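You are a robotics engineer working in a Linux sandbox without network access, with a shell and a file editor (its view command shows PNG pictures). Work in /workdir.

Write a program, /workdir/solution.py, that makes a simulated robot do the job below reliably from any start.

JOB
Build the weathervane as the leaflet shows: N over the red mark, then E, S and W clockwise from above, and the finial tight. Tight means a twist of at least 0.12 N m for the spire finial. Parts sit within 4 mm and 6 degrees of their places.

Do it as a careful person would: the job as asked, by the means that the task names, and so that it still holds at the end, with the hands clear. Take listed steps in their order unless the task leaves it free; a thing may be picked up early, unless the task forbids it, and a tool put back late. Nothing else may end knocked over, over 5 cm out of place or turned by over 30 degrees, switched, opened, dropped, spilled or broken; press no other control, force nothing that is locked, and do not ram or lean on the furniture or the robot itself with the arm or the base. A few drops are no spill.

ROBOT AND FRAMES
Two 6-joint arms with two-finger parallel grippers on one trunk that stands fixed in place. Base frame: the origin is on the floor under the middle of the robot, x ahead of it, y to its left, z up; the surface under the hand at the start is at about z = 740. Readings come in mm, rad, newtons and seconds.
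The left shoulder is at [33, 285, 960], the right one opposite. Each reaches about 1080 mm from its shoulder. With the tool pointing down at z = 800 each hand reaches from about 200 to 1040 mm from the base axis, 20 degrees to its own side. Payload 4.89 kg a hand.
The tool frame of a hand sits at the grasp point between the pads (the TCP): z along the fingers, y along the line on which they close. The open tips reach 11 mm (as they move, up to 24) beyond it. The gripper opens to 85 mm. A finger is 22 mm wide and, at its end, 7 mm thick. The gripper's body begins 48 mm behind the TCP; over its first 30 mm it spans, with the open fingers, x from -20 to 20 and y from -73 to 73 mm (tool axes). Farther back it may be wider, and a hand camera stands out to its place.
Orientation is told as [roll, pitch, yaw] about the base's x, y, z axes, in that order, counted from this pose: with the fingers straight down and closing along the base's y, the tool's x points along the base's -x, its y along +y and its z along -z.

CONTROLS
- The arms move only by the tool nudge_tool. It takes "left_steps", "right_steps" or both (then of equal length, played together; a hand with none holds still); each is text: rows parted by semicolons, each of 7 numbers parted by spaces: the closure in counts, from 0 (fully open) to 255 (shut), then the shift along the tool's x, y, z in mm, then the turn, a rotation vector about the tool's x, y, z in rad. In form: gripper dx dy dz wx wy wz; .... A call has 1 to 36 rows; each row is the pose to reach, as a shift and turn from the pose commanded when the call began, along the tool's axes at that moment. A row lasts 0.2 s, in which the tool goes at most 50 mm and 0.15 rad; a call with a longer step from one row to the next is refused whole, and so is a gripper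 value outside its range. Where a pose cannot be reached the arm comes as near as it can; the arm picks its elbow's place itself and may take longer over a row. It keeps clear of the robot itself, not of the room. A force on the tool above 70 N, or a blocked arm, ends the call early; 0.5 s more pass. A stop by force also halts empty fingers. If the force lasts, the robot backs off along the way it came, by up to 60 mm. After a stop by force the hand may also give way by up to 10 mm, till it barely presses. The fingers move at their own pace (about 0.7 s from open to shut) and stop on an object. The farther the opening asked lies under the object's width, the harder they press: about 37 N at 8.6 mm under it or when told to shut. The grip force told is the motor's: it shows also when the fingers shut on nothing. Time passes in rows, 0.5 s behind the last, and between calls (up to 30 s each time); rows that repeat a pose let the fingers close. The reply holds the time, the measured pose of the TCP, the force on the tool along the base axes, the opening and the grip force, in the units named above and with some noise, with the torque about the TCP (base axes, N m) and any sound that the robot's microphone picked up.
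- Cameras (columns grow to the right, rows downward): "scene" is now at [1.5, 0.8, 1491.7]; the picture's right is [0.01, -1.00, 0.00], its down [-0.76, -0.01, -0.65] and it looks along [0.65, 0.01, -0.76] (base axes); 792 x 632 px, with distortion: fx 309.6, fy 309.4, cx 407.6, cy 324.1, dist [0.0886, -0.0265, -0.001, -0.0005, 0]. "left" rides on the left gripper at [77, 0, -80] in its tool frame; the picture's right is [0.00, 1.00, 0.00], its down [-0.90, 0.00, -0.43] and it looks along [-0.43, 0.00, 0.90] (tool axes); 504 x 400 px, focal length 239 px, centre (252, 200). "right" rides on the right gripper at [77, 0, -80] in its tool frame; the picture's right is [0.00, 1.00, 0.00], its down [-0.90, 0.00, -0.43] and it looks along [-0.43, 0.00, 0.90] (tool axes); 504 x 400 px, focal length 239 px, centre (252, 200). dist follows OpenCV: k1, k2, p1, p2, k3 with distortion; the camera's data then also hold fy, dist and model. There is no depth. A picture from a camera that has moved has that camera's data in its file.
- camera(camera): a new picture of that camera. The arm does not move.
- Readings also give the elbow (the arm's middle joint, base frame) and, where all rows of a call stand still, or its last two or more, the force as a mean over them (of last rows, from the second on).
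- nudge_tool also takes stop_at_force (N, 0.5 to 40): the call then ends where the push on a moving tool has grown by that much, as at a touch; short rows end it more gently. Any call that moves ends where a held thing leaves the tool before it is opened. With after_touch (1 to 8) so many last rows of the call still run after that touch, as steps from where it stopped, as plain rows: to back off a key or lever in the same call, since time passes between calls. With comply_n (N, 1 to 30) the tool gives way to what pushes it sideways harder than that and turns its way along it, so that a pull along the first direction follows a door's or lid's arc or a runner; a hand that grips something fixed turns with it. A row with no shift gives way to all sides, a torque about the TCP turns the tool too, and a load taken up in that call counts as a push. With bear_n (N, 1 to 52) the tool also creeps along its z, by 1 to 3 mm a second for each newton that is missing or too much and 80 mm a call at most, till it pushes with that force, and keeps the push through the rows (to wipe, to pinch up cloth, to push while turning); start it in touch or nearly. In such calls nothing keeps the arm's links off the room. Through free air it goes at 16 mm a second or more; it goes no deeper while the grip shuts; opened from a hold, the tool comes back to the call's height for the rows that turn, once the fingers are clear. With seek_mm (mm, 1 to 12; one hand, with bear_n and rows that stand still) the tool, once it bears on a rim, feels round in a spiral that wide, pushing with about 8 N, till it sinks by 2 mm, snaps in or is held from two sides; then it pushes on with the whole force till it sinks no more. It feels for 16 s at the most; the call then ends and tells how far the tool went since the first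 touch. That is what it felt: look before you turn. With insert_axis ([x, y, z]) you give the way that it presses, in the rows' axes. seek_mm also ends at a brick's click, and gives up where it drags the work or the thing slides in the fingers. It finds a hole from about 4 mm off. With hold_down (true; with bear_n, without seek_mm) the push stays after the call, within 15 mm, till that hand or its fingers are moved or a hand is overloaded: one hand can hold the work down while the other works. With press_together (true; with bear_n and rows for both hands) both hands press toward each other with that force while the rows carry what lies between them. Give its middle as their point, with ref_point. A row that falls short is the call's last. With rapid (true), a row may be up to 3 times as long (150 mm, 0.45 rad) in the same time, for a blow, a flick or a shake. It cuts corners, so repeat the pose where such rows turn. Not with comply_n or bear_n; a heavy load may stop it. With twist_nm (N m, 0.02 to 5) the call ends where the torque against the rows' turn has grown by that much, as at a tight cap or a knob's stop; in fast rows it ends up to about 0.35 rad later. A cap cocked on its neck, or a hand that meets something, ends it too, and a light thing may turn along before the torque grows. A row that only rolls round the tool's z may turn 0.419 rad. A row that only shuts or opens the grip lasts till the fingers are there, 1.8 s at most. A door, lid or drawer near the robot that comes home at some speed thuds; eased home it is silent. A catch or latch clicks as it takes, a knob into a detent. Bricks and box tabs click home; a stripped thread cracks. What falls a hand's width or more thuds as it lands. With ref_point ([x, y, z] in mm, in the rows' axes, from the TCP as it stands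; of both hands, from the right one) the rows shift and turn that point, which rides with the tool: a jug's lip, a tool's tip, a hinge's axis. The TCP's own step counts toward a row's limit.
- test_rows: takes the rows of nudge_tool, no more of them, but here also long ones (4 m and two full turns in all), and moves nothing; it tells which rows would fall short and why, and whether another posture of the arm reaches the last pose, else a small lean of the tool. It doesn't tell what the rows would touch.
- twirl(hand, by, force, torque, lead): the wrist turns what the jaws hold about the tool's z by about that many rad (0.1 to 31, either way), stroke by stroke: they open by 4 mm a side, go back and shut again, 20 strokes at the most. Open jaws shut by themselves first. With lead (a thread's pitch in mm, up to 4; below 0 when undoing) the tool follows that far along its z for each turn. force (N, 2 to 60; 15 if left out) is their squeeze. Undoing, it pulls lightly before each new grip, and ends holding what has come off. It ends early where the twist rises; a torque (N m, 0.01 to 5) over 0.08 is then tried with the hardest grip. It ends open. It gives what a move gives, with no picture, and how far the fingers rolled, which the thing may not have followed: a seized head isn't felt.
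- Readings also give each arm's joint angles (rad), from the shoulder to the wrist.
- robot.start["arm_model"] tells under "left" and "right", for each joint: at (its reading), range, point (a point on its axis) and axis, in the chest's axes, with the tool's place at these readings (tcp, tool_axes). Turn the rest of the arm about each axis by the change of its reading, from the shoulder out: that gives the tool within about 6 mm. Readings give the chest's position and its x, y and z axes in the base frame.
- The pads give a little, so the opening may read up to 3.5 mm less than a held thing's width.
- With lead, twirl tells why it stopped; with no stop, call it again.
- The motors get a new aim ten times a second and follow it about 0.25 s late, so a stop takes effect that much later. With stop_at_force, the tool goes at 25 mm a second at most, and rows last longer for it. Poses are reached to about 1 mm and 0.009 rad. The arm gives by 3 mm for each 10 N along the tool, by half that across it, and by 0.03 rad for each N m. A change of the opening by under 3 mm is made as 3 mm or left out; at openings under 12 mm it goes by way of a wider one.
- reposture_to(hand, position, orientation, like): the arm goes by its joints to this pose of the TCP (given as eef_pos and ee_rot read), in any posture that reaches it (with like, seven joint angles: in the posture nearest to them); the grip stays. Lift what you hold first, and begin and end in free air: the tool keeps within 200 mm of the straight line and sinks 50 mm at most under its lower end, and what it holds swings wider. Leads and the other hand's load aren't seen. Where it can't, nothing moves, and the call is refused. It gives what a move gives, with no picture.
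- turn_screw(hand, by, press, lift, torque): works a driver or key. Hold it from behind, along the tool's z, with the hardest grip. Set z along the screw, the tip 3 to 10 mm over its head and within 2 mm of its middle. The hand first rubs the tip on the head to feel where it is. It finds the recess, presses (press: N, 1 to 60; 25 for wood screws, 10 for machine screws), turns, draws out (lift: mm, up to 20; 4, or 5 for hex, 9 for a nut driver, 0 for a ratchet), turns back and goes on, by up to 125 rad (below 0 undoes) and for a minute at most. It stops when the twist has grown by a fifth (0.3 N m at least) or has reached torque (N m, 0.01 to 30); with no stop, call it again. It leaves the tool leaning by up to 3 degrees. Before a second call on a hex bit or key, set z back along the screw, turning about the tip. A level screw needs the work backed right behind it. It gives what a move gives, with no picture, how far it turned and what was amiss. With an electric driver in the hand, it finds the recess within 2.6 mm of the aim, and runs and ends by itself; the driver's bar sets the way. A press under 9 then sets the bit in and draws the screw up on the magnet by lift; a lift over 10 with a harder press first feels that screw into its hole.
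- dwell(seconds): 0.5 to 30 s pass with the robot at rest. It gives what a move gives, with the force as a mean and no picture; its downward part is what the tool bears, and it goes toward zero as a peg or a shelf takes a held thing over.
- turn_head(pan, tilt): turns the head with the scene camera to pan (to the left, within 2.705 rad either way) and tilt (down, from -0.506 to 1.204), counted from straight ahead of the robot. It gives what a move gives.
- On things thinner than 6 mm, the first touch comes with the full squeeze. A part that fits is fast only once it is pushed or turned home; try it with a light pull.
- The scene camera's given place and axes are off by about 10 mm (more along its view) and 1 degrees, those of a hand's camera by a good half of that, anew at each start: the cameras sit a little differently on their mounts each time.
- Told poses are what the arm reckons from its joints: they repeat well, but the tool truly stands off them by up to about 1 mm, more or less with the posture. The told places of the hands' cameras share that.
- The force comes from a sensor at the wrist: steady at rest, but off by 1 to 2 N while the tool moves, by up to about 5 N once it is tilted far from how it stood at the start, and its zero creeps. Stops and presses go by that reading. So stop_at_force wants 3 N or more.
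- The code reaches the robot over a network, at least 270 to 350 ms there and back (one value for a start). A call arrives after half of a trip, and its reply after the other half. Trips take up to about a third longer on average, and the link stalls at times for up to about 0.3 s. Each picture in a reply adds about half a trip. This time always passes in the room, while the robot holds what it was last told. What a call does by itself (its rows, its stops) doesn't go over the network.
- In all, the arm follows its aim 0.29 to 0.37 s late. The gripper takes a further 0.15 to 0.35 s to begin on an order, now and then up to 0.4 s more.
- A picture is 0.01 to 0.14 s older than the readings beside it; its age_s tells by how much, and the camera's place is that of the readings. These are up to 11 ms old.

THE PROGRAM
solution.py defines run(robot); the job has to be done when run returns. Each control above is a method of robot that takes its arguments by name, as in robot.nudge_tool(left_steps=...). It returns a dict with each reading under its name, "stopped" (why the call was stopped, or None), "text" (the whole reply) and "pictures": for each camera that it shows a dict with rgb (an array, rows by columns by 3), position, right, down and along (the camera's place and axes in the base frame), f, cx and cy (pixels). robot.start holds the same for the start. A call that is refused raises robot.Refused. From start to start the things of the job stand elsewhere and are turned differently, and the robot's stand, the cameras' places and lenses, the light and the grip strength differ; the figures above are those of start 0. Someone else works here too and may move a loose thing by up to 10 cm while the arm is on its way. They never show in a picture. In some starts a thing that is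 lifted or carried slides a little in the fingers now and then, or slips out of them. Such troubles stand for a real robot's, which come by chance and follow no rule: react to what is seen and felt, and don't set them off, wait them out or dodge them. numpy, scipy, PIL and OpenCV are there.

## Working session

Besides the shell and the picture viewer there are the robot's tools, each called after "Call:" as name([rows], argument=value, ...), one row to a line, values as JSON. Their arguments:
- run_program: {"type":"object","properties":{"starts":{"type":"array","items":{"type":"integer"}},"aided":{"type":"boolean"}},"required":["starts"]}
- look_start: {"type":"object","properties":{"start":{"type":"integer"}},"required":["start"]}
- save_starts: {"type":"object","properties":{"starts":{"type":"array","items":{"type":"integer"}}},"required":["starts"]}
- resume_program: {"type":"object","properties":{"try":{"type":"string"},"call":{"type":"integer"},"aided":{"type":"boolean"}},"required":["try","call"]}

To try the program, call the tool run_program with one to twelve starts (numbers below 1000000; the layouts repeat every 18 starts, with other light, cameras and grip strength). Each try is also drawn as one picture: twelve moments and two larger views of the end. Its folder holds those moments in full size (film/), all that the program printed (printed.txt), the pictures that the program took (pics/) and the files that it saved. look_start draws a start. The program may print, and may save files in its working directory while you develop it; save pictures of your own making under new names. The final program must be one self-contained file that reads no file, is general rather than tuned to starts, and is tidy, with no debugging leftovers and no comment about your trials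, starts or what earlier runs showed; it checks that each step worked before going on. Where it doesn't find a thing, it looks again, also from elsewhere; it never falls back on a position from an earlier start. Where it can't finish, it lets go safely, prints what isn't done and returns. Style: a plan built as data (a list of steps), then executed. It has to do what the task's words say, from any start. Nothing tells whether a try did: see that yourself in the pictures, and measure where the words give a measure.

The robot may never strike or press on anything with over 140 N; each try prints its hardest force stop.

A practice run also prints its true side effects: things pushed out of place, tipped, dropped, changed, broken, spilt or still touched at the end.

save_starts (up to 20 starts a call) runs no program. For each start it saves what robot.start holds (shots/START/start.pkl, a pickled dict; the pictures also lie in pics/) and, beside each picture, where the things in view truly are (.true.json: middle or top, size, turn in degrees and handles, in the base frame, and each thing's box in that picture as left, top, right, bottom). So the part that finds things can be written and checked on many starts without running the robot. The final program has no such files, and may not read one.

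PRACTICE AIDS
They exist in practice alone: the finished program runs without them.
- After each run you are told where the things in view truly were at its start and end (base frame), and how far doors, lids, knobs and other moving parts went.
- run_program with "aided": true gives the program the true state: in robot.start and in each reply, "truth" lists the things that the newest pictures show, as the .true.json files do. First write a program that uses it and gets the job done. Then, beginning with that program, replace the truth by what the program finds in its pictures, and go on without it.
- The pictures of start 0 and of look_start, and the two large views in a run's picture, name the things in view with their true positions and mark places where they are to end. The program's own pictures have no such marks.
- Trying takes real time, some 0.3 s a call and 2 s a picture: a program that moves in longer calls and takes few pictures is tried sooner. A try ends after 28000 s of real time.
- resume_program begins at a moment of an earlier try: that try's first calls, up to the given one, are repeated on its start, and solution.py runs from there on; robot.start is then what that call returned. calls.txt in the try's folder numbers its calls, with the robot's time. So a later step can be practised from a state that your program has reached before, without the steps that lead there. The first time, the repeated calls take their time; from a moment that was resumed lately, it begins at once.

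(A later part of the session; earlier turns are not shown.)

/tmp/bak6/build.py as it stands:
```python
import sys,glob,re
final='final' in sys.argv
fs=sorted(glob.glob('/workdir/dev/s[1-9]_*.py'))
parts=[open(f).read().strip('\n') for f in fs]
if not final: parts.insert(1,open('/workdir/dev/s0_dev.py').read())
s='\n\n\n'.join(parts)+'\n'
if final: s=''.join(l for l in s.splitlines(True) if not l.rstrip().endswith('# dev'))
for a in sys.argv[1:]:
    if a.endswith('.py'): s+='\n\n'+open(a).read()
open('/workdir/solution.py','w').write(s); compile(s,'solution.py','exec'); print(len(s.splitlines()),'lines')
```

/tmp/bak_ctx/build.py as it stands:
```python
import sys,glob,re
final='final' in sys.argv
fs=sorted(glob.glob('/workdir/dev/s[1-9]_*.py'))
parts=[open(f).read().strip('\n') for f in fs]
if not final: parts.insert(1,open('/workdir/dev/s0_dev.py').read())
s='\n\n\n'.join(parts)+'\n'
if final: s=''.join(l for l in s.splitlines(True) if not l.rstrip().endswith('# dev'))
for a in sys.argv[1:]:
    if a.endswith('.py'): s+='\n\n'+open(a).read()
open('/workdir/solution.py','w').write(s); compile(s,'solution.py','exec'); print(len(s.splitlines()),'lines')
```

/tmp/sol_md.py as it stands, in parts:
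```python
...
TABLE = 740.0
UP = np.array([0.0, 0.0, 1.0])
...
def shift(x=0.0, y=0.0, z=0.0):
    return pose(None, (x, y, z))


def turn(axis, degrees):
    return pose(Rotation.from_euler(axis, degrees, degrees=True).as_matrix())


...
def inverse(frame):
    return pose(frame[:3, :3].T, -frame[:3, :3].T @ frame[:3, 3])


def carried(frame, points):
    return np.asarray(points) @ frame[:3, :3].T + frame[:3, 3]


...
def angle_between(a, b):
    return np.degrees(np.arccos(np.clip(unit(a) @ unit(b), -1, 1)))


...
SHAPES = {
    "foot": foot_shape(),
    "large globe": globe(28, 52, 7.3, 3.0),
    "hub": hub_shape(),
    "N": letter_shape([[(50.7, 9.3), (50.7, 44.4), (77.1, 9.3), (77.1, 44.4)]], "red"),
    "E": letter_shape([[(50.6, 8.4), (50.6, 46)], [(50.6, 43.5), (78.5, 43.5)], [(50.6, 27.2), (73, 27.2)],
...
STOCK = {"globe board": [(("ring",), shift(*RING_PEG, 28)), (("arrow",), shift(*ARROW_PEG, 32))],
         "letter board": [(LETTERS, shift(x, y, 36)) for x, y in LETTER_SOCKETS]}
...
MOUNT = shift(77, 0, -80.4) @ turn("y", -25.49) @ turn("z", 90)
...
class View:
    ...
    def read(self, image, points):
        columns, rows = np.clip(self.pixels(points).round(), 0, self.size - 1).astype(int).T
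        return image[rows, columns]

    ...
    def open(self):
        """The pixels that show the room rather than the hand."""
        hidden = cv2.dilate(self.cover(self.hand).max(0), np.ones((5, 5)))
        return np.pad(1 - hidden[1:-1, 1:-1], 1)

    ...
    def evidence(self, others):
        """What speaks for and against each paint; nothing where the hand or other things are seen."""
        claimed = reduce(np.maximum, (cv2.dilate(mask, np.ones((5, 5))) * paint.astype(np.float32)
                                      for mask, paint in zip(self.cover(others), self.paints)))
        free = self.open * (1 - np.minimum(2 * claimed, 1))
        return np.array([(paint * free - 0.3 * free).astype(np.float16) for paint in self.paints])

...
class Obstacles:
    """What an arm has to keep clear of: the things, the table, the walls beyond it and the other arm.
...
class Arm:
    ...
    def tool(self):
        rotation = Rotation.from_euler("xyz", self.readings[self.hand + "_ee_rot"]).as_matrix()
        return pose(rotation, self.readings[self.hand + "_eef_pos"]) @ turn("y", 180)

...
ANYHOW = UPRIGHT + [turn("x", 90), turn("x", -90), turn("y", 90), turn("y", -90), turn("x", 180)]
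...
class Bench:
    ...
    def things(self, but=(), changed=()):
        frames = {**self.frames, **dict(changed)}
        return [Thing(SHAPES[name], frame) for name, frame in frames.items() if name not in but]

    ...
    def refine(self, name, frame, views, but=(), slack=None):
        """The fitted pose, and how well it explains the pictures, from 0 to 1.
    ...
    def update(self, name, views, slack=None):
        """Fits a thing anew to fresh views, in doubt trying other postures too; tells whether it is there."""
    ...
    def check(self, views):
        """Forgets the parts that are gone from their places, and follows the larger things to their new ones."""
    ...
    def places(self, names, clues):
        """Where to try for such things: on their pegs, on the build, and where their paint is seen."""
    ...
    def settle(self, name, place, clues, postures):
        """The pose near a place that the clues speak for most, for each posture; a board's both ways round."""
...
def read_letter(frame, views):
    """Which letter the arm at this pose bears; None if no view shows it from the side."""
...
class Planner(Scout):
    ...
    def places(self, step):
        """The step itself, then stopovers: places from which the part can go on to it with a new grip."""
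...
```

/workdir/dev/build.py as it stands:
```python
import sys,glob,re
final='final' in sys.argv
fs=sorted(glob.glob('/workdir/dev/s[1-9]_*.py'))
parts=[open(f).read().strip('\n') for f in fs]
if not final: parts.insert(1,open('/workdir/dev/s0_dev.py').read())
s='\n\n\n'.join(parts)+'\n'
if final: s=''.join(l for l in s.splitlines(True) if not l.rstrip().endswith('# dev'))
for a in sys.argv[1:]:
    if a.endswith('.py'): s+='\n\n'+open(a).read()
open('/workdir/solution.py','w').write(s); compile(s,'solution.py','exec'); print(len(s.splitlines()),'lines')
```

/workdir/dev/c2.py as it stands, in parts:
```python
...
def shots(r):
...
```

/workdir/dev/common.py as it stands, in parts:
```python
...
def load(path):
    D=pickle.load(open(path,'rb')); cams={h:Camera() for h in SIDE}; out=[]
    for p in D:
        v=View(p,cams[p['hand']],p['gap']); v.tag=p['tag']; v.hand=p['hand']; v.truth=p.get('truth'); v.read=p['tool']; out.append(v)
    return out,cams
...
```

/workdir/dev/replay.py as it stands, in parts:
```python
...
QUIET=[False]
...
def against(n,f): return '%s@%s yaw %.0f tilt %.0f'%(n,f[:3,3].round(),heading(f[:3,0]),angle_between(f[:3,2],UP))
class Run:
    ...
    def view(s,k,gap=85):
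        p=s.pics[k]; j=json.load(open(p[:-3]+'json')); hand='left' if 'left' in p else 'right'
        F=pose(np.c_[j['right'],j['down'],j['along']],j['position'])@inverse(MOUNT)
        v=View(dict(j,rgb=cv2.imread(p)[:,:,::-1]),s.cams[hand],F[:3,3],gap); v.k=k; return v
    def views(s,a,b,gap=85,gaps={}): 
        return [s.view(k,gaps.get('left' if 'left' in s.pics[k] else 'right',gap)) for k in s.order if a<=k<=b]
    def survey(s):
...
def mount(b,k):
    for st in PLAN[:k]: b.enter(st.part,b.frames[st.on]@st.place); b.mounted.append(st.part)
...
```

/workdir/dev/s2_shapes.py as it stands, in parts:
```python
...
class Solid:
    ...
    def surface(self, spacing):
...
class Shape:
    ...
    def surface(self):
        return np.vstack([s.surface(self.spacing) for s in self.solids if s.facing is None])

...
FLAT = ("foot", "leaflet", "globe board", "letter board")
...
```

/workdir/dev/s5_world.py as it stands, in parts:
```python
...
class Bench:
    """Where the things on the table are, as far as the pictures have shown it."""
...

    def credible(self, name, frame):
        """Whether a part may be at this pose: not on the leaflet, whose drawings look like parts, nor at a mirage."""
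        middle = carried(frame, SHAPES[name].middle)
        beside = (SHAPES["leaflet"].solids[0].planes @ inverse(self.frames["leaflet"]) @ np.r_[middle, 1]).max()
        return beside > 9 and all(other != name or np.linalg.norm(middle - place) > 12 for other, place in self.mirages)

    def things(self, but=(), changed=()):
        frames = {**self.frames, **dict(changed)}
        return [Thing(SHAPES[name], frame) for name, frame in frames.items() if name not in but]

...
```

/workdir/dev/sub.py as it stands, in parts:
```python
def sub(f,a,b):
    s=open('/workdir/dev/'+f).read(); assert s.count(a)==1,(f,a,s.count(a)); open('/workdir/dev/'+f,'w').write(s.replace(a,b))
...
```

View /tmp/a.png

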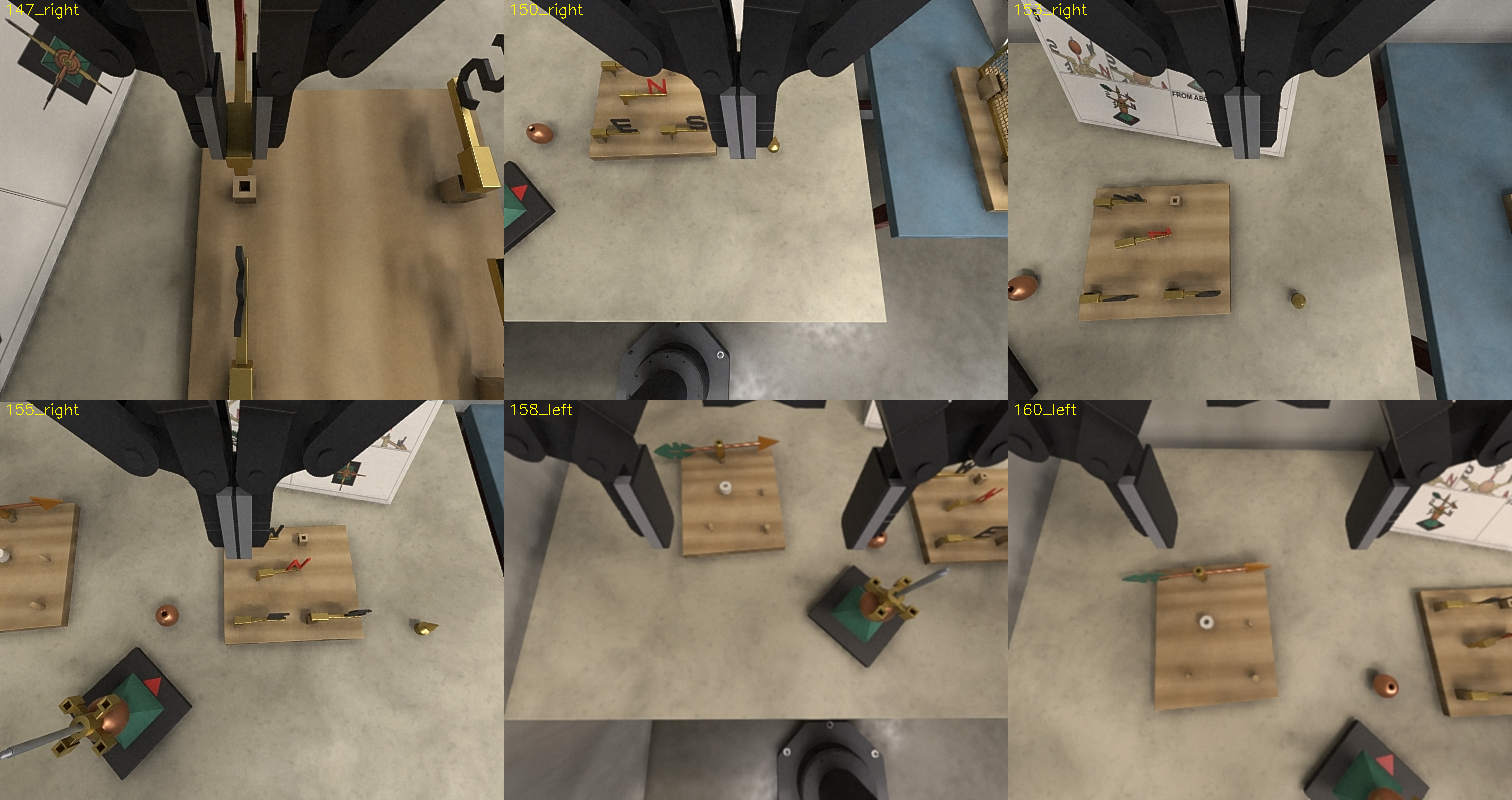

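```bash
cd /workdir/dev; cat > r160.py <<'EOF'
exec(open('/workdir/dev/replay.py').read())
R=Run('041_start160')
for lg in (81,85):
    b=R.survey(); mount(b,2); QUIET[0]=True
    b.update('N',R.views(134,136)); del b.frames['N']
    V=R.views(150,162,gaps={'right':0,'left':lg})
    b.check(V); QUIET[0]=False; print([n for n in SHAPES if n not in b.frames])
    names=['N']
    clues=[(v,v.evidence(b.things([*names,*STOCK]))) for v in V]
    for place in b.places(names,clues):
        rs=[b.refine('N',f,V,names) for f in b.settle('N',place,clues,ANYHOW)[:3]]
        print(place.round(),[('%.2f'%m,against('N',f)) for f,m in rs])
# where did the real run aim?
for k in (167,169,197,199,227,229,256,259):
    v=R.view(k); R.cams['right'].correction=np.eye(4)
    slant=angle_between(-v.tool[:3,2],UP); dip=np.radians(12+slant/4)
    print(k,'slant %.0f'%slant,[carried(v.tool,MOUNT[:3,3]+d*np.array([-np.sin(dip),0,np.cos(dip)])).round() for d in (160,208)])
for k in (173,203,232,262):
    v=R.view(k); print(k,carried(v.tool,(0,0,55)).round(),v.tool[:3,1],v.tool[:3,2])
EOF
time python r160.py
```

```text
['N']
[691. -49. 782.] [('0.34', 'N@[691. -42. 777.] yaw -87 tilt 2'), ('0.12', 'N@[691. -48. 770.] yaw -97 tilt 125'), ('0.30', 'N@[691. -42. 783.] yaw -88 tilt 169')]
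[841. -42. 782.] [('0.28', 'N@[843. -36. 771.] yaw -88 tilt 13'), ('0.39', 'N@[840. -36. 785.] yaw -87 tilt 162'), ('0.20', 'N@[843. -45. 771.] yaw -112 tilt 114')]
[ 697. -174.  782.] [('0.35', 'N@[ 697. -167.  776.] yaw -87 tilt 3'), ('0.46', 'N@[ 697. -167.  785.] yaw -88 tilt 172'), ('0.28', 'N@[ 695. -174.  795.] yaw -81 tilt 44')]
[ 847. -167.  782.] [('0.01', 'N@[ 839. -162.  792.] yaw 87 tilt 23'), ('0.03', 'N@[ 841. -159.  785.] yaw 90 tilt 160'), ('0.01', 'N@[ 846. -160.  779.] yaw 136 tilt 101')]
[581. 103. 868.] [('0.25', 'N@[568. 117. 869.] yaw 127 tilt 119'), ('0.13', 'N@[569. 115. 863.] yaw 98 tilt 152'), ('0.04', 'N@[572.  97. 873.] yaw 97 tilt 66')]
[776. -88. 782.] [('0.58', 'N@[772. -79. 776.] yaw -75 tilt 15'), ('0.30', 'N@[773. -80. 781.] yaw -81 tilt 165'), ('0.25', 'N@[777. -85. 768.] yaw -138 tilt 95')]
[ 784. -120.  770.] [('0.23', 'N@[777. -87. 767.] yaw -93 tilt 128'), ('0.27', 'N@[774. -84. 772.] yaw -84 tilt 146'), ('0.22', 'N@[782. -90. 754.] yaw -138 tilt 94')]
[764. -60. 794.] [('0.24', 'N@[768. -72. 787.] yaw -79 tilt 155'), ('0.59', 'N@[772. -79. 776.] yaw -75 tilt 15'), ('0.13', 'N@[773. -86. 776.] yaw -118 tilt 67')]
['N']
[691. -49. 782.] [('0.34', 'N@[691. -42. 777.] yaw -87 tilt 2'), ('0.12', 'N@[691. -48. 770.] yaw -97 tilt 125'), ('0.30', 'N@[691. -42. 783.] yaw -88 tilt 169')]
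[841. -42. 782.] [('0.26', 'N@[842. -36. 773.] yaw -87 tilt 12'), ('0.17', 'N@[845. -47. 769.] yaw -111 tilt 115'), ('0.47', 'N@[840. -35. 786.] yaw -88 tilt 161')]
[ 697. -174.  782.] [('0.35', 'N@[ 697. -167.  776.] yaw -87 tilt 3'), ('0.46', 'N@[ 697. -167.  785.] yaw -88 tilt 172'), ('0.28', 'N@[ 695. -174.  795.] yaw -81 tilt 44')]
[ 847. -167.  782.] [('0.00', 'N@[ 843. -165.  792.] yaw 30 tilt 20'), ('0.03', 'N@[ 843. -157.  782.] yaw 94 tilt 155'), ('0.01', 'N@[ 844. -161.  783.] yaw 133 tilt 106')]
[581. 103. 868.] [('0.25', 'N@[568. 117. 869.] yaw 127 tilt 119'), ('0.13', 'N@[569. 115. 863.] yaw 98 tilt 152'), ('0.04', 'N@[572.  97. 873.] yaw 97 tilt 66')]
[776. -88. 782.] [('0.58', 'N@[772. -79. 776.] yaw -75 tilt 15'), ('0.30', 'N@[773. -80. 776.] yaw -83 tilt 149'), ('0.27', 'N@[777. -83. 763.] yaw -123 tilt 101')]
[ 784. -120.  770.] [('0.27', 'N@[778. -84. 762.] yaw -106 tilt 115'), ('0.27', 'N@[779. -86. 759.] yaw -116 tilt 106'), ('0.22', 'N@[776. -88. 772.] yaw -137 tilt 98')]
[764. -60. 794.] [('0.25', 'N@[771. -73. 780.] yaw -81 tilt 164'), ('0.57', 'N@[772. -79. 777.] yaw -75 tilt 16'), ('0.10', 'N@[773. -82. 769.] yaw -85 tilt 67')]
167 slant 15 [array([848., -65., 765.]), array([872., -61., 724.])]
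169 slant 0 [array([849., -65., 765.]), array([850., -75., 718.])]
197 slant 30 [array([844., -71., 773.]), array([880., -70., 742.])]
199 slant 0 [array([844., -70., 772.]), array([844., -80., 725.])]
227 slant 30 [array([843., -69., 773.]), array([879., -67., 741.])]
229 slant 0 [array([843., -69., 773.]), array([844., -79., 726.])]
256 slant 30 [array([ 781., -116.,  782.]), array([ 816., -106.,  751.])]
259 slant 0 [array([ 782., -116.,  782.]), array([ 784., -126.,  735.])]
173 [842. -36. 819.] [-0.04  1.    0.  ] [ 0.1   0.01 -0.99]
203 [837. -36. 818.] [-0.04  1.    0.02] [ 0.13  0.03 -0.99]
232 [831. -36. 818.] [-0.05  1.    0.03] [ 0.12  0.03 -0.99]
262 [775. -93. 799.] [0.96 0.26 0.  ] [-0.07  0.26 -0.96]
real	0m17.660s
user	0m18.770s
sys	0m0.100s
```

```bash
cd /workdir/dev; cat > r160b.py <<'EOF'
exec(open('/workdir/dev/replay.py').read())
R=Run('041_start160')
def sunk(b,name,frame):
    points=carried(frame,SHAPES[name].points); d=[TABLE-points[:,2].min()]
    for board in STOCK:
        pl=SHAPES[board].solids[0].planes; pl=pl[pl[:,2]>-.5]
        d.append(-(np.c_[points,np.ones(len(points))]@(pl@inverse(b.frames[board])).T).max(1).min())
    return max(d)
b=R.survey(); print({n:round(sunk(b,n,f),1) for n,f in b.frames.items() if n not in FLAT})
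mount(b,2); QUIET[0]=True
b.update('N',R.views(134,136)); del b.frames['N']
V=R.views(150,162,gaps={'right':0,'left':83})
b.check(V); QUIET[0]=False
names=['N']; rivals=Obstacles(b.things([*names,*FLAT]))
clues=[(v,v.evidence(b.things([*names,*STOCK]))) for v in V]
for place in b.places(names,clues):
    for f in b.settle('N',place,clues,ANYHOW)[:3]:
        f,m=b.refine('N',f,V,names)
        if m>.25: print('%.2f'%m,against('N',f),'overlap %.2f sunk %.1f'%(np.mean(rivals.tree.query(carried(f,SHAPES['N'].surface[::5]))[0]<4),sunk(b,'N',f)))
print('close views, from an upside-down start')
b.frames['N']=b.frames['W']@shift(z=10)@turn('x',162)
for a,c in ((167,169),(197,199),(227,229)):
    V2=R.views(a,c); ok=b.update('N',V2); f=b.frames['N']; print(ok,against('N',f),read_letter(f,V2),'sunk %.1f'%sunk(b,'N',f),'overlap %.2f'%np.mean(rivals.tree.query(carried(f,SHAPES['N'].surface[::5]))[0]<4))
EOF
time python r160b.py; grep -n "surface" s2_shapes.py
```

```text
{'arrow': np.float64(-12.7), 'N': np.float64(0.7), 'E': np.float64(-0.8), 'W': np.float64(-0.2), 'S': np.float64(-0.3), 'hub': np.float64(0.4), 'large globe': np.float64(1.1), 'small globe': np.float64(0.6), 'finial': np.float64(1.0), 'ring': np.float64(-9.9)}
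0.34 N@[691. -42. 777.] yaw -87 tilt 2 overlap 0.95 sunk -0.6
0.30 N@[691. -42. 783.] yaw -88 tilt 169 overlap 0.64 sunk 11.2
0.52 N@[840. -35. 787.] yaw -87 tilt 160 overlap 0.55 sunk 19.4
0.35 N@[ 697. -167.  776.] yaw -87 tilt 3 overlap 0.97 sunk -0.0
0.46 N@[ 697. -167.  785.] yaw -88 tilt 172 overlap 0.66 sunk 14.1
0.28 N@[ 695. -174.  795.] yaw -81 tilt 44 overlap 0.33 sunk 15.4
0.58 N@[772. -79. 776.] yaw -75 tilt 16 overlap 0.00 sunk 0.0
0.26 N@[777. -84. 764.] yaw -125 tilt 100 overlap 0.00 sunk 3.0
0.26 N@[778. -84. 761.] yaw -116 tilt 105 overlap 0.00 sunk 7.1
0.27 N@[780. -88. 759.] yaw -131 tilt 97 overlap 0.00 sunk 7.5
0.29 N@[774. -82. 780.] yaw -79 tilt 172 overlap 0.00 sunk 25.5
0.59 N@[772. -79. 776.] yaw -75 tilt 16 overlap 0.00 sunk -0.2
0.28 N@[768. -73. 789.] yaw -77 tilt 154 overlap 0.00 sunk 24.6
close views, from an upside-down start
    update 2 0.47 [ 2.32 13.36] N@[841. -36. 788.] yaw -88 tilt 176
      other 0.34 [ 12.14 175.81] N@[841. -35. 776.] yaw -87 tilt 2
      other 0.45 [1.   9.53] N@[840. -36. 788.] yaw -88 tilt 174
      other 0.02 [  8.62 168.06] N@[847. -34. 782.] yaw 172 tilt 84
    letter [ 3 40 20 11]
True N@[841. -36. 788.] yaw -88 tilt 176 None sunk 16.7 overlap 0.58
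    update 2 0.34 [0.56 1.45] N@[841. -36. 789.] yaw -87 tilt 175
      other 0.31 [ 12.67 174.98] N@[841. -35. 776.] yaw -87 tilt 2
      other 0.03 [19.52 83.22] N@[842. -47. 773.] yaw -104 tilt 99
      other 0.02 [ 15.19 169.86] N@[846. -44. 776.] yaw 144 tilt 92
    letter [-10  35  12  -6]
True N@[841. -36. 789.] yaw -87 tilt 175 None sunk 17.0 overlap 0.57
    update 2 0.34 [0.4  0.56] N@[841. -36. 788.] yaw -87 tilt 175
      other 0.32 [ 12.17 176.28] N@[841. -36. 776.] yaw -88 tilt 2
      other 0.04 [ 14.43 100.38] N@[843. -47. 780.] yaw 112 tilt 82
      other 0.03 [ 12.6  168.69] N@[844. -41. 777.] yaw 94 tilt 99
    letter [-10  37  14  -8]
True N@[841. -36. 788.] yaw -87 tilt 175 None sunk 16.9 overlap 0.58
42:        """Random points of the surface and their normals."""
50:    def surface(self, spacing):
79:    def surface(self):
80:        return np.vstack([s.surface(self.spacing) for s in self.solids if s.facing is None])
real	0m10.702s
user	0m11.275s
sys	0m0.131s
```

```bash
cd /workdir/dev; cat sub.py; python - <<'EOF'
p='/workdir/dev/s5_world.py'; s=open(p).read()
old=s[s.index('    def credible(self, name, frame):'):s.index('    def things(self, but=(), changed=()):')]
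new='''    def sunk(self, name, frame):
        """How deep a part at this pose would reach into the table or a board."""
        points = carried(frame, SHAPES[name].points)
        slabs = [SHAPES[board].solids[0].planes @ inverse(self.frames[board]) for board in STOCK if board in self.frames]
        sides = [planes[planes[:, 2] > -0.5] for planes in slabs] + [np.array([[*UP, -TABLE]])]
        return -min((points @ planes[:, :3].T + planes[:, 3]).max(1).min() for planes in sides)

    def credible(self, name, frame):
        """Whether a part may be at this pose: not sunk, not on the leaflet with its drawings, nor at a mirage."""
        middle = carried(frame, SHAPES[name].middle)
        beside = (SHAPES["leaflet"].solids[0].planes @ inverse(self.frames["leaflet"]) @ np.r_[middle, 1]).max()
        return (self.sunk(name, frame) < 8 and beside > 9
                and all(other != name or np.linalg.norm(middle - place) > 12 for other, place in self.mirages))

'''
open(p,'w').write(s.replace(old,new))
EOF
awk 'length>120' s5_world.py | grep -v "# dev"; python r160b.py | tail -n 22; cat t_drop.py; ls /tmp/drops_*; ls ../runs | tail -n 75 | tr '\n' ' '
```

```text
def sub(f,a,b):
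    s=open('/workdir/dev/'+f).read(); assert s.count(a)==1,(f,a,s.count(a)); open('/workdir/dev/'+f,'w').write(s.replace(a,b))
def cut(f,a,b,new):
    s=open('/workdir/dev/'+f).read(); i=s.index(a); j=s.index(b,i) if b else len(s); open('/workdir/dev/'+f,'w').write(s[:i]+new+s[j:])
        slabs = [SHAPES[board].solids[0].planes @ inverse(self.frames[board]) for board in STOCK if board in self.frames]
0.26 N@[778. -84. 761.] yaw -116 tilt 105 overlap 0.00 sunk 7.1
0.27 N@[780. -88. 759.] yaw -131 tilt 97 overlap 0.00 sunk 7.5
0.59 N@[772. -79. 776.] yaw -75 tilt 16 overlap 0.00 sunk -0.2
close views, from an upside-down start
    update 2 0.00 [ 2.32 13.36] N@[841. -36. 788.] yaw -88 tilt 176
      other 0.34 [ 12.14 175.81] N@[841. -35. 776.] yaw -87 tilt 2
      other 0.00 [ 12.07 174.66] N@[840. -36. 788.] yaw -88 tilt 174
      other 0.02 [ 8.36 96.01] N@[847. -34. 782.] yaw 172 tilt 84
    letter [38 11  9 77]
True N@[841. -35. 776.] yaw -87 tilt 2 W sunk -0.2 overlap 0.97
    update 2 0.32 [0.2  0.52] N@[841. -35. 776.] yaw -87 tilt 2
      other 0.32 [0.04 0.06] N@[841. -35. 776.] yaw -87 tilt 2
      other 0.03 [ 12.02 178.81] N@[843. -47. 778.] yaw 105 tilt 81
      other 0.03 [  9.09 107.99] N@[845. -43. 780.] yaw 88 tilt 103
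    letter [40 11 12 86]
True N@[841. -35. 776.] yaw -87 tilt 2 W sunk -0.3 overlap 0.98
    update 2 0.32 [0.22 0.89] N@[841. -36. 776.] yaw -88 tilt 2
      other 0.04 [ 11.85 172.86] N@[842. -47. 777.] yaw -118 tilt 95
      other 0.33 [0.04 0.03] N@[841. -36. 776.] yaw -88 tilt 2
      other 0.03 [  8.75 106.99] N@[845. -43. 778.] yaw 92 tilt 102
    letter [40 13 12 86]
True N@[841. -36. 776.] yaw -88 tilt 2 W sunk -0.3 overlap 0.98
import sys,time
sys.argv,args=sys.argv[:1],sys.argv[1:]
__name__='x'; exec(open('/workdir/dev/drop.py').read()); note=lambda *a:None
def builder(L,k,f):
    class R: start=pickle.load(open('/workdir/shots/5/start.pkl','rb'))
    b=Builder(R); P,_=state(L,k); b.bench.frames=P; b.bench.mounted=[s.part for s in PLAN[:k]]; b.floor=TABLE
    back=max(1040,P['leaflet'][0,3]+130); left=max(560,max(f[1,3] for f in P.values())+150); b.bench.table=np.array([[back-850,left-1300],[back,left]])
    P[PLAN[k].part]=f; return b
if args:
  for i,(L,k,f) in enumerate(pickle.load(open(f'/tmp/drops_{args[0]}.pkl','rb'))):
    if args[1:] and str(i) not in args[1:]: continue
    b=builder(L,k,f); s=PLAN[k]; t=time.time(); r='move'; m=b.next_move(s); t1=time.time()-t
    if not m:
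        try: m=b.rescue(s.part)
        except Trouble: m=None
        r='RESCUE' if m else 'NONE'
        if m: r+=' w%.0f at %s slant %.0f'%(m.grip.width,m.grip.tool[:3,3],angle_between(-(f@m.grip.tool)[:3,2],UP))
    if m:
        ob=Obstacles(b.bench.things([s.part])); r+=' lift %.1f'%min(ob.to_boxes(shift(z=z)@f,SHAPES[s.part].boxes).min() for z in (15,25,35,45))
    c=carried(f,SHAPES[s.part].middle)
    print(args[0],i,L,s.part,'tilt %.0f'%angle_between(f[:3,2],UP),'h %.0f'%(c[2]-740),'foot',carried(inverse(b.bench.frames['foot']),c)[:2],r,'cost %.0f'%m.cost if m else '','%.0f+%.0fs'%(t1,time.time()-t-t1),flush=True)
/tmp/drops_1.pkl
/tmp/drops_2.pkl
027_start70 027_start71 028_start69 029_start69 030_start69 031_start72 031_start74 031_start76 031_start80 031_start81 031_start87 032_start100 032_start101 032_start104 032_start105 033_start102 033_start103 033_start106 033_start107 033_start108 033_start109 033_start110 034_start111 034_start112 034_start113 034_start114 034_start115 034_start116 034_start117 034_start118 034_start119 034_start120 034_start121 034_start122 035_start129 035_start132 035_start133 035_start134 035_start135 035_start137 035_start138 035_start139 035_start141 035_start142 035_start143 035_start144 036_start132 037_start132 038_start132 039_start132 040_start145 040_start146 040_start147 040_start148 040_start149 040_start150 040_start151 040_start152 040_start153 040_start154 040_start155 040_start161 041_start1003 041_start132 041_start156 041_start157 041_start158 041_start159 041_start160 041_start162 041_start2024 041_start31415 041_start500009 041_start77777 042_start160 
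```

```bash
cd /workdir/dev; python - <<'EOF'
exec(open('sub.py').read())
sub('s5_world.py','''        slabs = [SHAPES[board].solids[0].planes @ inverse(self.frames[board]) for board in STOCK if board in self.frames]
''','''        slabs = [SHAPES[key].solids[0].planes @ inverse(self.frames[key]) for key in STOCK if key in self.frames]
''')
EOF
cat > t_sunk.py <<'EOF'
exec(open('/workdir/dev/replay.py').read())
seen=set(); vals=[]
for r in sorted(glob.glob('/workdir/runs/*/shots.pkl')):
    f=open(r,'rb'); i=0
    try:
        while 1:
            p=pickle.load(f); i+=1; b=Bench(); b.frames=p.get('frames',{})
            for n,fr in b.frames.items():
                key=(r,n,fr.tobytes())
                if n in FLAT or key in seen: continue
                seen.add(key); d=b.sunk(n,fr); vals.append((d,angle_between(fr[:3,2],UP)))
                if d>4: print(r.split('/')[-2],i,against(n,fr),'%.1f'%d,(p['truth'] or {}) and 'aided')
    except EOFError: pass
v=np.array(vals); print(len(v),np.percentile(v[:,0],[50,90,99,99.9]),'tilted',(v[:,1]>30).sum())
EOF
python t_sunk.py
```

```text
020_start24 62 S@[273. 170. 766.] yaw -161 tilt 97 53.3 aided
031_start72 38 S@[ 436. -360.  757.] yaw -107 tilt 164 27.7 aided
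031_start72 38 large globe@[731. 331. 766.] yaw -116 tilt 98 5.3 aided
2452 [-87.95  -0.08   0.86   4.59] tilted 56
```

```bash
cd /workdir/dev; python build.py
```

```text
2127 lines
```

Call:
run_program(starts=[100,135,139,143,146,160])

```text
start 100: the program ran to its end; ended at 1064 s after 401 calls; force stops 0; side effects: none; picture: runs/043_start100/film.png
truly, at the start (base frame, mm): weathervane foot middle [754.0, 2.0, 850.0], turned 97.0 degrees; large globe middle [582.0, 68.0, 766.0], turned 174.0 degrees; compass hub middle [818.0, 185.0, 753.0], turned -106.0 degrees; small globe middle [492.0, -38.0, 758.0], turned -48.0 degrees; nylon bearing ring middle [659.0, 240.0, 774.0], turned -93.0 degrees; wind arrow middle [745.0, 246.0, 793.0], turned -93.0 degrees; north arm middle [609.0, -288.0, 789.0], turned -66.0 degrees; east arm middle [420.0, -235.0, 789.0], turned -66.0 degrees; south arm middle [472.0, -349.0, 789.0], turned -66.0 degrees; west arm middle [558.0, -175.0, 789.0], turned -66.0 degrees; spire finial middle [621.0, -56.0, 762.0], turned -34.0 degrees; globe board middle [649.0, 233.0, 766.0], turned -93.0 degrees; weathervane leaflet middle [894.0, -312.0, 873.0], turned -94.0 degrees; letter board middle [513.0, -257.0, 758.0], turned -66.0 degrees
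truly, at the end (base frame, mm): weathervane foot middle [754.0, 2.0, 850.0], turned 97.0 degrees; large globe middle [753.0, 2.0, 816.0], turned 162.0 degrees; compass hub middle [754.0, 2.0, 855.0], turned -174.0 degrees; small globe middle [754.0, 2.0, 886.0], turned -25.0 degrees; nylon bearing ring middle [754.0, 2.0, 910.0], turned -113.0 degrees; wind arrow middle [754.0, -3.0, 937.0], turned 97.0 degrees; north arm middle [747.0, 71.0, 876.0], turned 96.0 degrees; east arm middle [822.0, 9.0, 876.0], turned 6.0 degrees; south arm middle [761.0, -67.0, 876.0], turned -84.0 degrees; west arm middle [684.0, -5.0, 876.0], turned -174.0 degrees; spire finial middle [754.0, 2.0, 972.0], turned -84.0 degrees
The weathervane is built and its finial is tight.

start 135: the program ran to its end; ended at 1102 s after 423 calls; force stops 0; side effects: none; picture: runs/043_start135/film.png
truly, at the start (base frame, mm): weathervane foot middle [536.0, -70.0, 850.0], turned 172.0 degrees; large globe middle [619.0, 354.0, 784.0], turned 142.0 degrees; compass hub middle [553.0, 164.0, 753.0], turned -97.0 degrees; small globe middle [917.0, 248.0, 758.0], turned 100.0 degrees; nylon bearing ring middle [740.0, 275.0, 774.0], turned -90.0 degrees; wind arrow middle [825.0, 286.0, 793.0], turned -90.0 degrees; north arm middle [832.0, -327.0, 789.0], turned -91.0 degrees; east arm middle [685.0, -197.0, 789.0], turned -91.0 degrees; south arm middle [682.0, -323.0, 789.0], turned -91.0 degrees; west arm middle [835.0, -203.0, 789.0], turned -91.0 degrees; spire finial middle [612.0, -444.0, 762.0], turned 87.0 degrees; globe board middle [730.0, 268.0, 766.0], turned -90.0 degrees; letter board middle [759.0, -258.0, 758.0], turned -91.0 degrees; weathervane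 leaflet middle [1011.0, -281.0, 873.0], turned -93.0 degrees
truly, at the end (base frame, mm): weathervane foot middle [536.0, -70.0, 850.0], turned 172.0 degrees; large globe middle [535.0, -70.0, 816.0], turned 118.0 degrees; compass hub middle [535.0, -70.0, 855.0], turned -98.0 degrees; small globe middle [536.0, -70.0, 886.0], turned 7.0 degrees; nylon bearing ring middle [535.0, -70.0, 910.0], turned -110.0 degrees; wind arrow middle [541.0, -71.0, 937.0], turned 172.0 degrees; north arm middle [467.0, -60.0, 876.0], turned 172.0 degrees; east arm middle [545.0, -2.0, 876.0], turned 82.0 degrees; south arm middle [604.0, -79.0, 876.0], turned -8.0 degrees; west arm middle [526.0, -140.0, 876.0], turned -98.0 degrees; spire finial middle [536.0, -70.0, 972.0], turned 142.0 degrees
Fitting the hub: the hub has moved
Fitting the small globe: the part left the fingers
The weathervane is built and its finial is tight.

start 139: the program ran to its end; ended at 1409 s after 479 calls; force stops 0; side effects: none; picture: runs/043_start139/film.png
truly, at the start (base frame, mm): weathervane foot middle [462.0, -49.0, 850.0], turned 2.0 degrees; large globe middle [783.0, -76.0, 766.0], turned 71.0 degrees; compass hub middle [743.0, 90.0, 767.0], turned -107.0 degrees; small globe middle [669.0, -17.0, 758.0], turned -88.0 degrees; nylon bearing ring middle [770.0, 211.0, 774.0], turned -106.0 degrees; wind arrow middle [855.0, 198.0, 793.0], turned -106.0 degrees; north arm middle [712.0, -450.0, 789.0], turned -93.0 degrees; east arm middle [568.0, -317.0, 789.0], turned -93.0 degrees; south arm middle [562.0, -442.0, 789.0], turned -93.0 degrees; west arm middle [718.0, -326.0, 789.0], turned -93.0 degrees; spire finial middle [578.0, -122.0, 762.0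], turned -89.0 degrees; letter board middle [640.0, -379.0, 758.0], turned -93.0 degrees; globe board middle [758.0, 207.0, 766.0], turned -106.0 degrees; weathervane leaflet middle [909.0, -384.0, 873.0], turned -96.0 degrees
truly, at the end (base frame, mm): weathervane foot middle [462.0, -49.0, 850.0], turned 2.0 degrees; large globe middle [462.0, -49.0, 816.0], turned 75.0 degrees; compass hub middle [463.0, -49.0, 855.0], turned -89.0 degrees; small globe middle [463.0, -49.0, 886.0], turned -126.0 degrees; nylon bearing ring middle [462.0, -49.0, 910.0], turned -140.0 degrees; wind arrow middle [457.0, -49.0, 937.0], turned 2.0 degrees; north arm middle [532.0, -48.0, 876.0], turned 1.0 degrees; east arm middle [463.0, -118.0, 876.0], turned -89.0 degrees; south arm middle [393.0, -50.0, 876.0], turned -179.0 degrees; west arm middle [462.0, 22.0, 876.0], turned 91.0 degrees; spire finial middle [462.0, -49.0, 972.0], turned -130.0 degrees
Fitting the hub: the part left the fingers
The weathervane is built and its finial is tight.

start 143: the program ran to its end; ended at 1014 s after 370 calls; force stops 0; side effects: none; picture: runs/043_start143/film.png
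truly, at the start (base frame, mm): weathervane foot middle [846.0, 30.0, 850.0], turned 97.0 degrees; large globe middle [738.0, 336.0, 784.0], turned 118.0 degrees; compass hub middle [476.0, 77.0, 753.0], turned -162.0 degrees; small globe middle [649.0, 367.0, 758.0], turned 47.0 degrees; nylon bearing ring middle [776.0, 282.0, 774.0], turned -73.0 degrees; wind arrow middle [855.0, 316.0, 793.0], turned -73.0 degrees; north arm middle [681.0, -238.0, 789.0], turned -57.0 degrees; east arm middle [487.0, -215.0, 789.0], turned -57.0 degrees; south arm middle [555.0, -320.0, 789.0], turned -57.0 degrees; west arm middle [613.0, -134.0, 789.0], turned -57.0 degrees; spire finial middle [574.0, 37.0, 762.0], turned -92.0 degrees; globe board middle [769.0, 272.0, 766.0], turned -73.0 degrees; weathervane leaflet middle [875.0, -367.0, 873.0], turned -87.0 degrees; letter board middle [581.0, -222.0, 758.0], turned -57.0 degrees
truly, at the end (base frame, mm): weathervane foot middle [846.0, 30.0, 850.0], turned 97.0 degrees; large globe middle [846.0, 30.0, 816.0], turned 110.0 degrees; compass hub middle [846.0, 30.0, 855.0], turned -84.0 degrees; small globe middle [846.0, 30.0, 886.0], turned 69.0 degrees; nylon bearing ring middle [846.0, 30.0, 910.0], turned -73.0 degrees; wind arrow middle [847.0, 25.0, 937.0], turned 97.0 degrees; north arm middle [838.0, 99.0, 876.0], turned 96.0 degrees; east arm middle [914.0, 38.0, 876.0], turned 6.0 degrees; south arm middle [854.0, -39.0, 876.0], turned -84.0 degrees; west arm middle [776.0, 22.0, 876.0], turned -174.0 degrees; spire finial middle [846.0, 30.0, 972.0], turned -96.0 degrees
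The weathervane is built and its finial is tight.

start 146: the program ran to its end; ended at 1109 s after 449 calls; force stops 1, the hardest at 72 N; side effects: none; picture: runs/043_start146/film.png
truly, at the start (base frame, mm): weathervane foot middle [821.0, 35.0, 850.0], turned -152.0 degrees; large globe middle [524.0, 49.0, 766.0], turned -110.0 degrees; compass hub middle [837.0, 228.0, 762.0], turned -95.0 degrees; small globe middle [862.0, 326.0, 758.0], turned -102.0 degrees; nylon bearing ring middle [691.0, 291.0, 774.0], turned -95.0 degrees; wind arrow middle [777.0, 295.0, 793.0], turned -95.0 degrees; north arm middle [692.0, -345.0, 789.0], turned -73.0 degrees; east arm middle [512.0, -267.0, 789.0], turned -73.0 degrees; south arm middle [548.0, -388.0, 789.0], turned -73.0 degrees; west arm middle [656.0, -226.0, 789.0], turned -73.0 degrees; spire finial middle [632.0, -21.0, 762.0], turned 126.0 degrees; globe board middle [680.0, 285.0, 766.0], turned -95.0 degrees; letter board middle [601.0, -302.0, 758.0], turned -73.0 degrees; weathervane leaflet middle [938.0, -379.0, 873.0], turned -91.0 degrees
truly, at the end (base frame, mm): weathervane foot middle [492.0, 100.0, 850.0], turned -58.0 degrees; large globe middle [492.0, 100.0, 816.0], turned -23.0 degrees; compass hub middle [492.0, 100.0, 855.0], turned 32.0 degrees; small globe middle [862.0, 326.0, 758.0], turned -102.0 degrees; nylon bearing ring middle [691.0, 291.0, 774.0], turned -95.0 degrees; wind arrow middle [777.0, 295.0, 793.0], turned -95.0 degrees; north arm middle [551.0, 136.0, 875.0], turned 32.0 degrees; east arm middle [528.0, 42.0, 875.0], turned -58.0 degrees; south arm middle [548.0, -388.0, 789.0], turned -73.0 degrees; west arm middle [656.0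, -226.0, 789.0], turned -73.0 degrees; spire finial middle [534.0, 195.0, 762.0], turned -139.0 degrees
Fitting the E: the part left the fingers
Fitting the E: the E was not found
Fitting the E: the E was not found
Fitting the E: the E was not found
Fitting the E: the E was not found
Fitting the E: the E was not found
Fitting the E: the E was not found
Fitting the E: the left arm was stopped on its way: stopped in row 14 (left hand): the force on the tool passed its limit at 72 N (the readings are from after the stop); the commanded pose is now the measured one
Stopped because the E could not be fitted. Not fitted: E, S, W, small globe, ring, arrow, finial.

start 160: the program ran to its end; ended at 1064 s after 403 calls; force stops 0; side effects: none; picture: runs/043_start160/film.png
truly, at the start (base frame, mm): weathervane foot middle [552.0, 130.0, 850.0], turned -44.0 degrees; large globe middle [961.0, 156.0, 766.0], turned -167.0 degrees; compass hub middle [689.0, 358.0, 771.0], turned -130.0 degrees; small globe middle [704.0, 82.0, 758.0], turned 80.0 degrees; nylon bearing ring middle [810.0, 387.0, 774.0], turned -84.0 degrees; wind arrow middle [893.0, 406.0, 793.0], turned -84.0 degrees; north arm middle [848.0, -198.0, 789.0], turned -87.0 degrees; east arm middle [693.0, -79.0, 789.0], turned -87.0 degrees; south arm middle [698.0, -205.0, 789.0], turned -87.0 degrees; west arm middle [843.0, -74.0, 789.0], turned -87.0 degrees; spire finial middle [684.0, -369.0, 762.0], turned 49.0 degrees; letter board middle [770.0, -134.0, 758.0], turned -87.0 degrees; globe board middle [801.0, 379.0, 766.0], turned -84.0 degrees
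truly, at the end (base frame, mm): weathervane foot middle [552.0, 130.0, 850.0], turned -44.0 degrees; large globe middle [552.0, 130.0, 816.0], turned 170.0 degrees; compass hub middle [552.0, 130.0, 855.0], turned -44.0 degrees; small globe middle [552.0, 130.0, 886.0], turned -171.0 degrees; nylon bearing ring middle [552.0, 130.0, 910.0], turned -87.0 degrees; wind arrow middle [548.0, 133.0, 937.0], turned -44.0 degrees; north arm middle [602.0, 82.0, 876.0], turned -44.0 degrees; east arm middle [504.0, 80.0, 876.0], turned -134.0 degrees; south arm middle [502.0, 178.0, 876.0], turned 136.0 degrees; west arm middle [601.0, 181.0, 876.0], turned 46.0 degrees; spire finial middle [552.0, 130.0, 972.0], turned 94.0 degrees
Fitting the N: the part left the fingers
The weathervane is built and its finial is tight.
```

```bash
cd /workdir/dev; cp ../solution.py /tmp/sol_dev.py; cp final_v3.py ../solution.py; L=../runs/043_start146/log.txt; n=$(grep -n "move E" $L | head -1 | cut -d: -f1); tail -n +$n $L | grep -v "check 0\.[5-9]" | sed 's/  */ /g' | cut -c1-170 | head -n 90
```

```text
[43] move E left 42.73 [11.6 0. 27.4] 12 slant 12
[44] before 0.56 [1.1 3.2]
[44] final [0.2 0.1] E@[ 501.5 -231.7 775.9]
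[44] gap 12.00 [-0.2 0.3 -0. -0. 0.1 0. ] [0.3 0.3 1.9]
[44] weight E [-0.6 0.7 1.6]
[45] load 1 0.48 [ 0.1 0.1 -0.5 0. -1.9 -0.1]
[45] held E@[ 501.5 -231.6 821.9]
[45] put direct [0. 0.]
[46] load 1 0.58 [-0.1 0.3 -0.5 0.1 -0.8 -0.1]
[46] slid 0.63 [-0.5 0.3 1.5 0.1 -3.4 -0.1]
[46] held E@[784.9 66. 886.9]
[46] update 1 0.78 [0.8 0. ] foot@[821. 34.6 740. ]
[46] hub hub@[821.4 34.7 842. ]
[46] spare 139.73
[46] left stop row 9: the force [ 3.5 -0.3 -14.9] [-2.1 1.3 -1.1]
[46] lower True [-1. 1. -1.1] [-0.1 0.7 12.8]
[46] lower False [-4.8 5.7 3.4] [ 0.4 0.9 -1.1]
[46] lower False [-4.8 5.2 2.9] [ 0.3 0.8 -1.6]
[46] MISS
[46] left LOST 0.00 [564.4 61.2 993.2] stopped in row 20 (left hand): the held thing left the tool; the commanded pose is now the measured one
[46] TROUBLE the part left the fingers
[52] check 0.00 foot@[821.5 33.1 740. ]
[52] find ['foot'] [0.6] ['foot@[491.5 100.8 740.3]']
[52] check 0.00 finial@[631.8 -20.4 741.3]
[52] find ['E'] [0.2] []
[52] find ['finial'] [0.5] ['finial@[533.3 194.5 742.7]']
[58] find ['E'] [0.1] []
[61] no way right [880. -80. 990.]
[65] no way left [880. 80. 990.]
[66] find ['E'] [0.2] []
[66] TROUBLE the E was not found
[72] find ['E'] [0.1] []
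[78] find ['E'] [0.1] []
[81] no way right [880. -80. 990.]
[85] no way left [880. 80. 990.]
[86] find ['E'] [0.2] []
[86] TROUBLE the E was not found
[92] find ['E'] [0.1] []
[98] find ['E'] [0.1] []
[101] no way right [880. -80. 990.]
[105] no way left [880. 80. 990.]
[106] find ['E'] [0.1] []
[106] TROUBLE the E was not found
[112] find ['E'] [0.1] []
[118] find ['E'] [0.1] []
[121] no way right [880. -80. 990.]
[125] no way left [880. 80. 990.]
[126] find ['E'] [0.2] []
[126] TROUBLE the E was not found
[132] check 0.49 arrow@[776.1 288.5 772.6]
[132] find ['E'] [0.2] []
[138] find ['E'] [0.1] []
[141] no way right [880. -80. 990.]
[145] no way left [880. 80. 990.]
[146] find ['E'] [0.1] []
[146] TROUBLE the E was not found
[152] check 0.49 arrow@[776.6 289.4 771. ]
[152] find ['E'] [0.1] []
[158] find ['E'] [0.1] []
[161] no way right [880. -80. 990.]
[165] no way left [880. 80. 990.]
[166] find ['E'] [0.2] []
[166] TROUBLE the E was not found
[172] check 0.49 arrow@[775.7 289. 772.4]
[172] find ['E'] [0.4] ['E@[496.6 158. 740.4]']
[173] left stop row 14: the force on the tool passed its limit at 72 N (the readings are from after the stop) [ -5.3 0.2 -38.1] [-2.8 -0.5 7. ]
[173] TROUBLE the left arm was stopped on its way: stopped in row 14 (left hand): the force on the tool passed its limit at 72 N (the readings are from after the stop); t
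```

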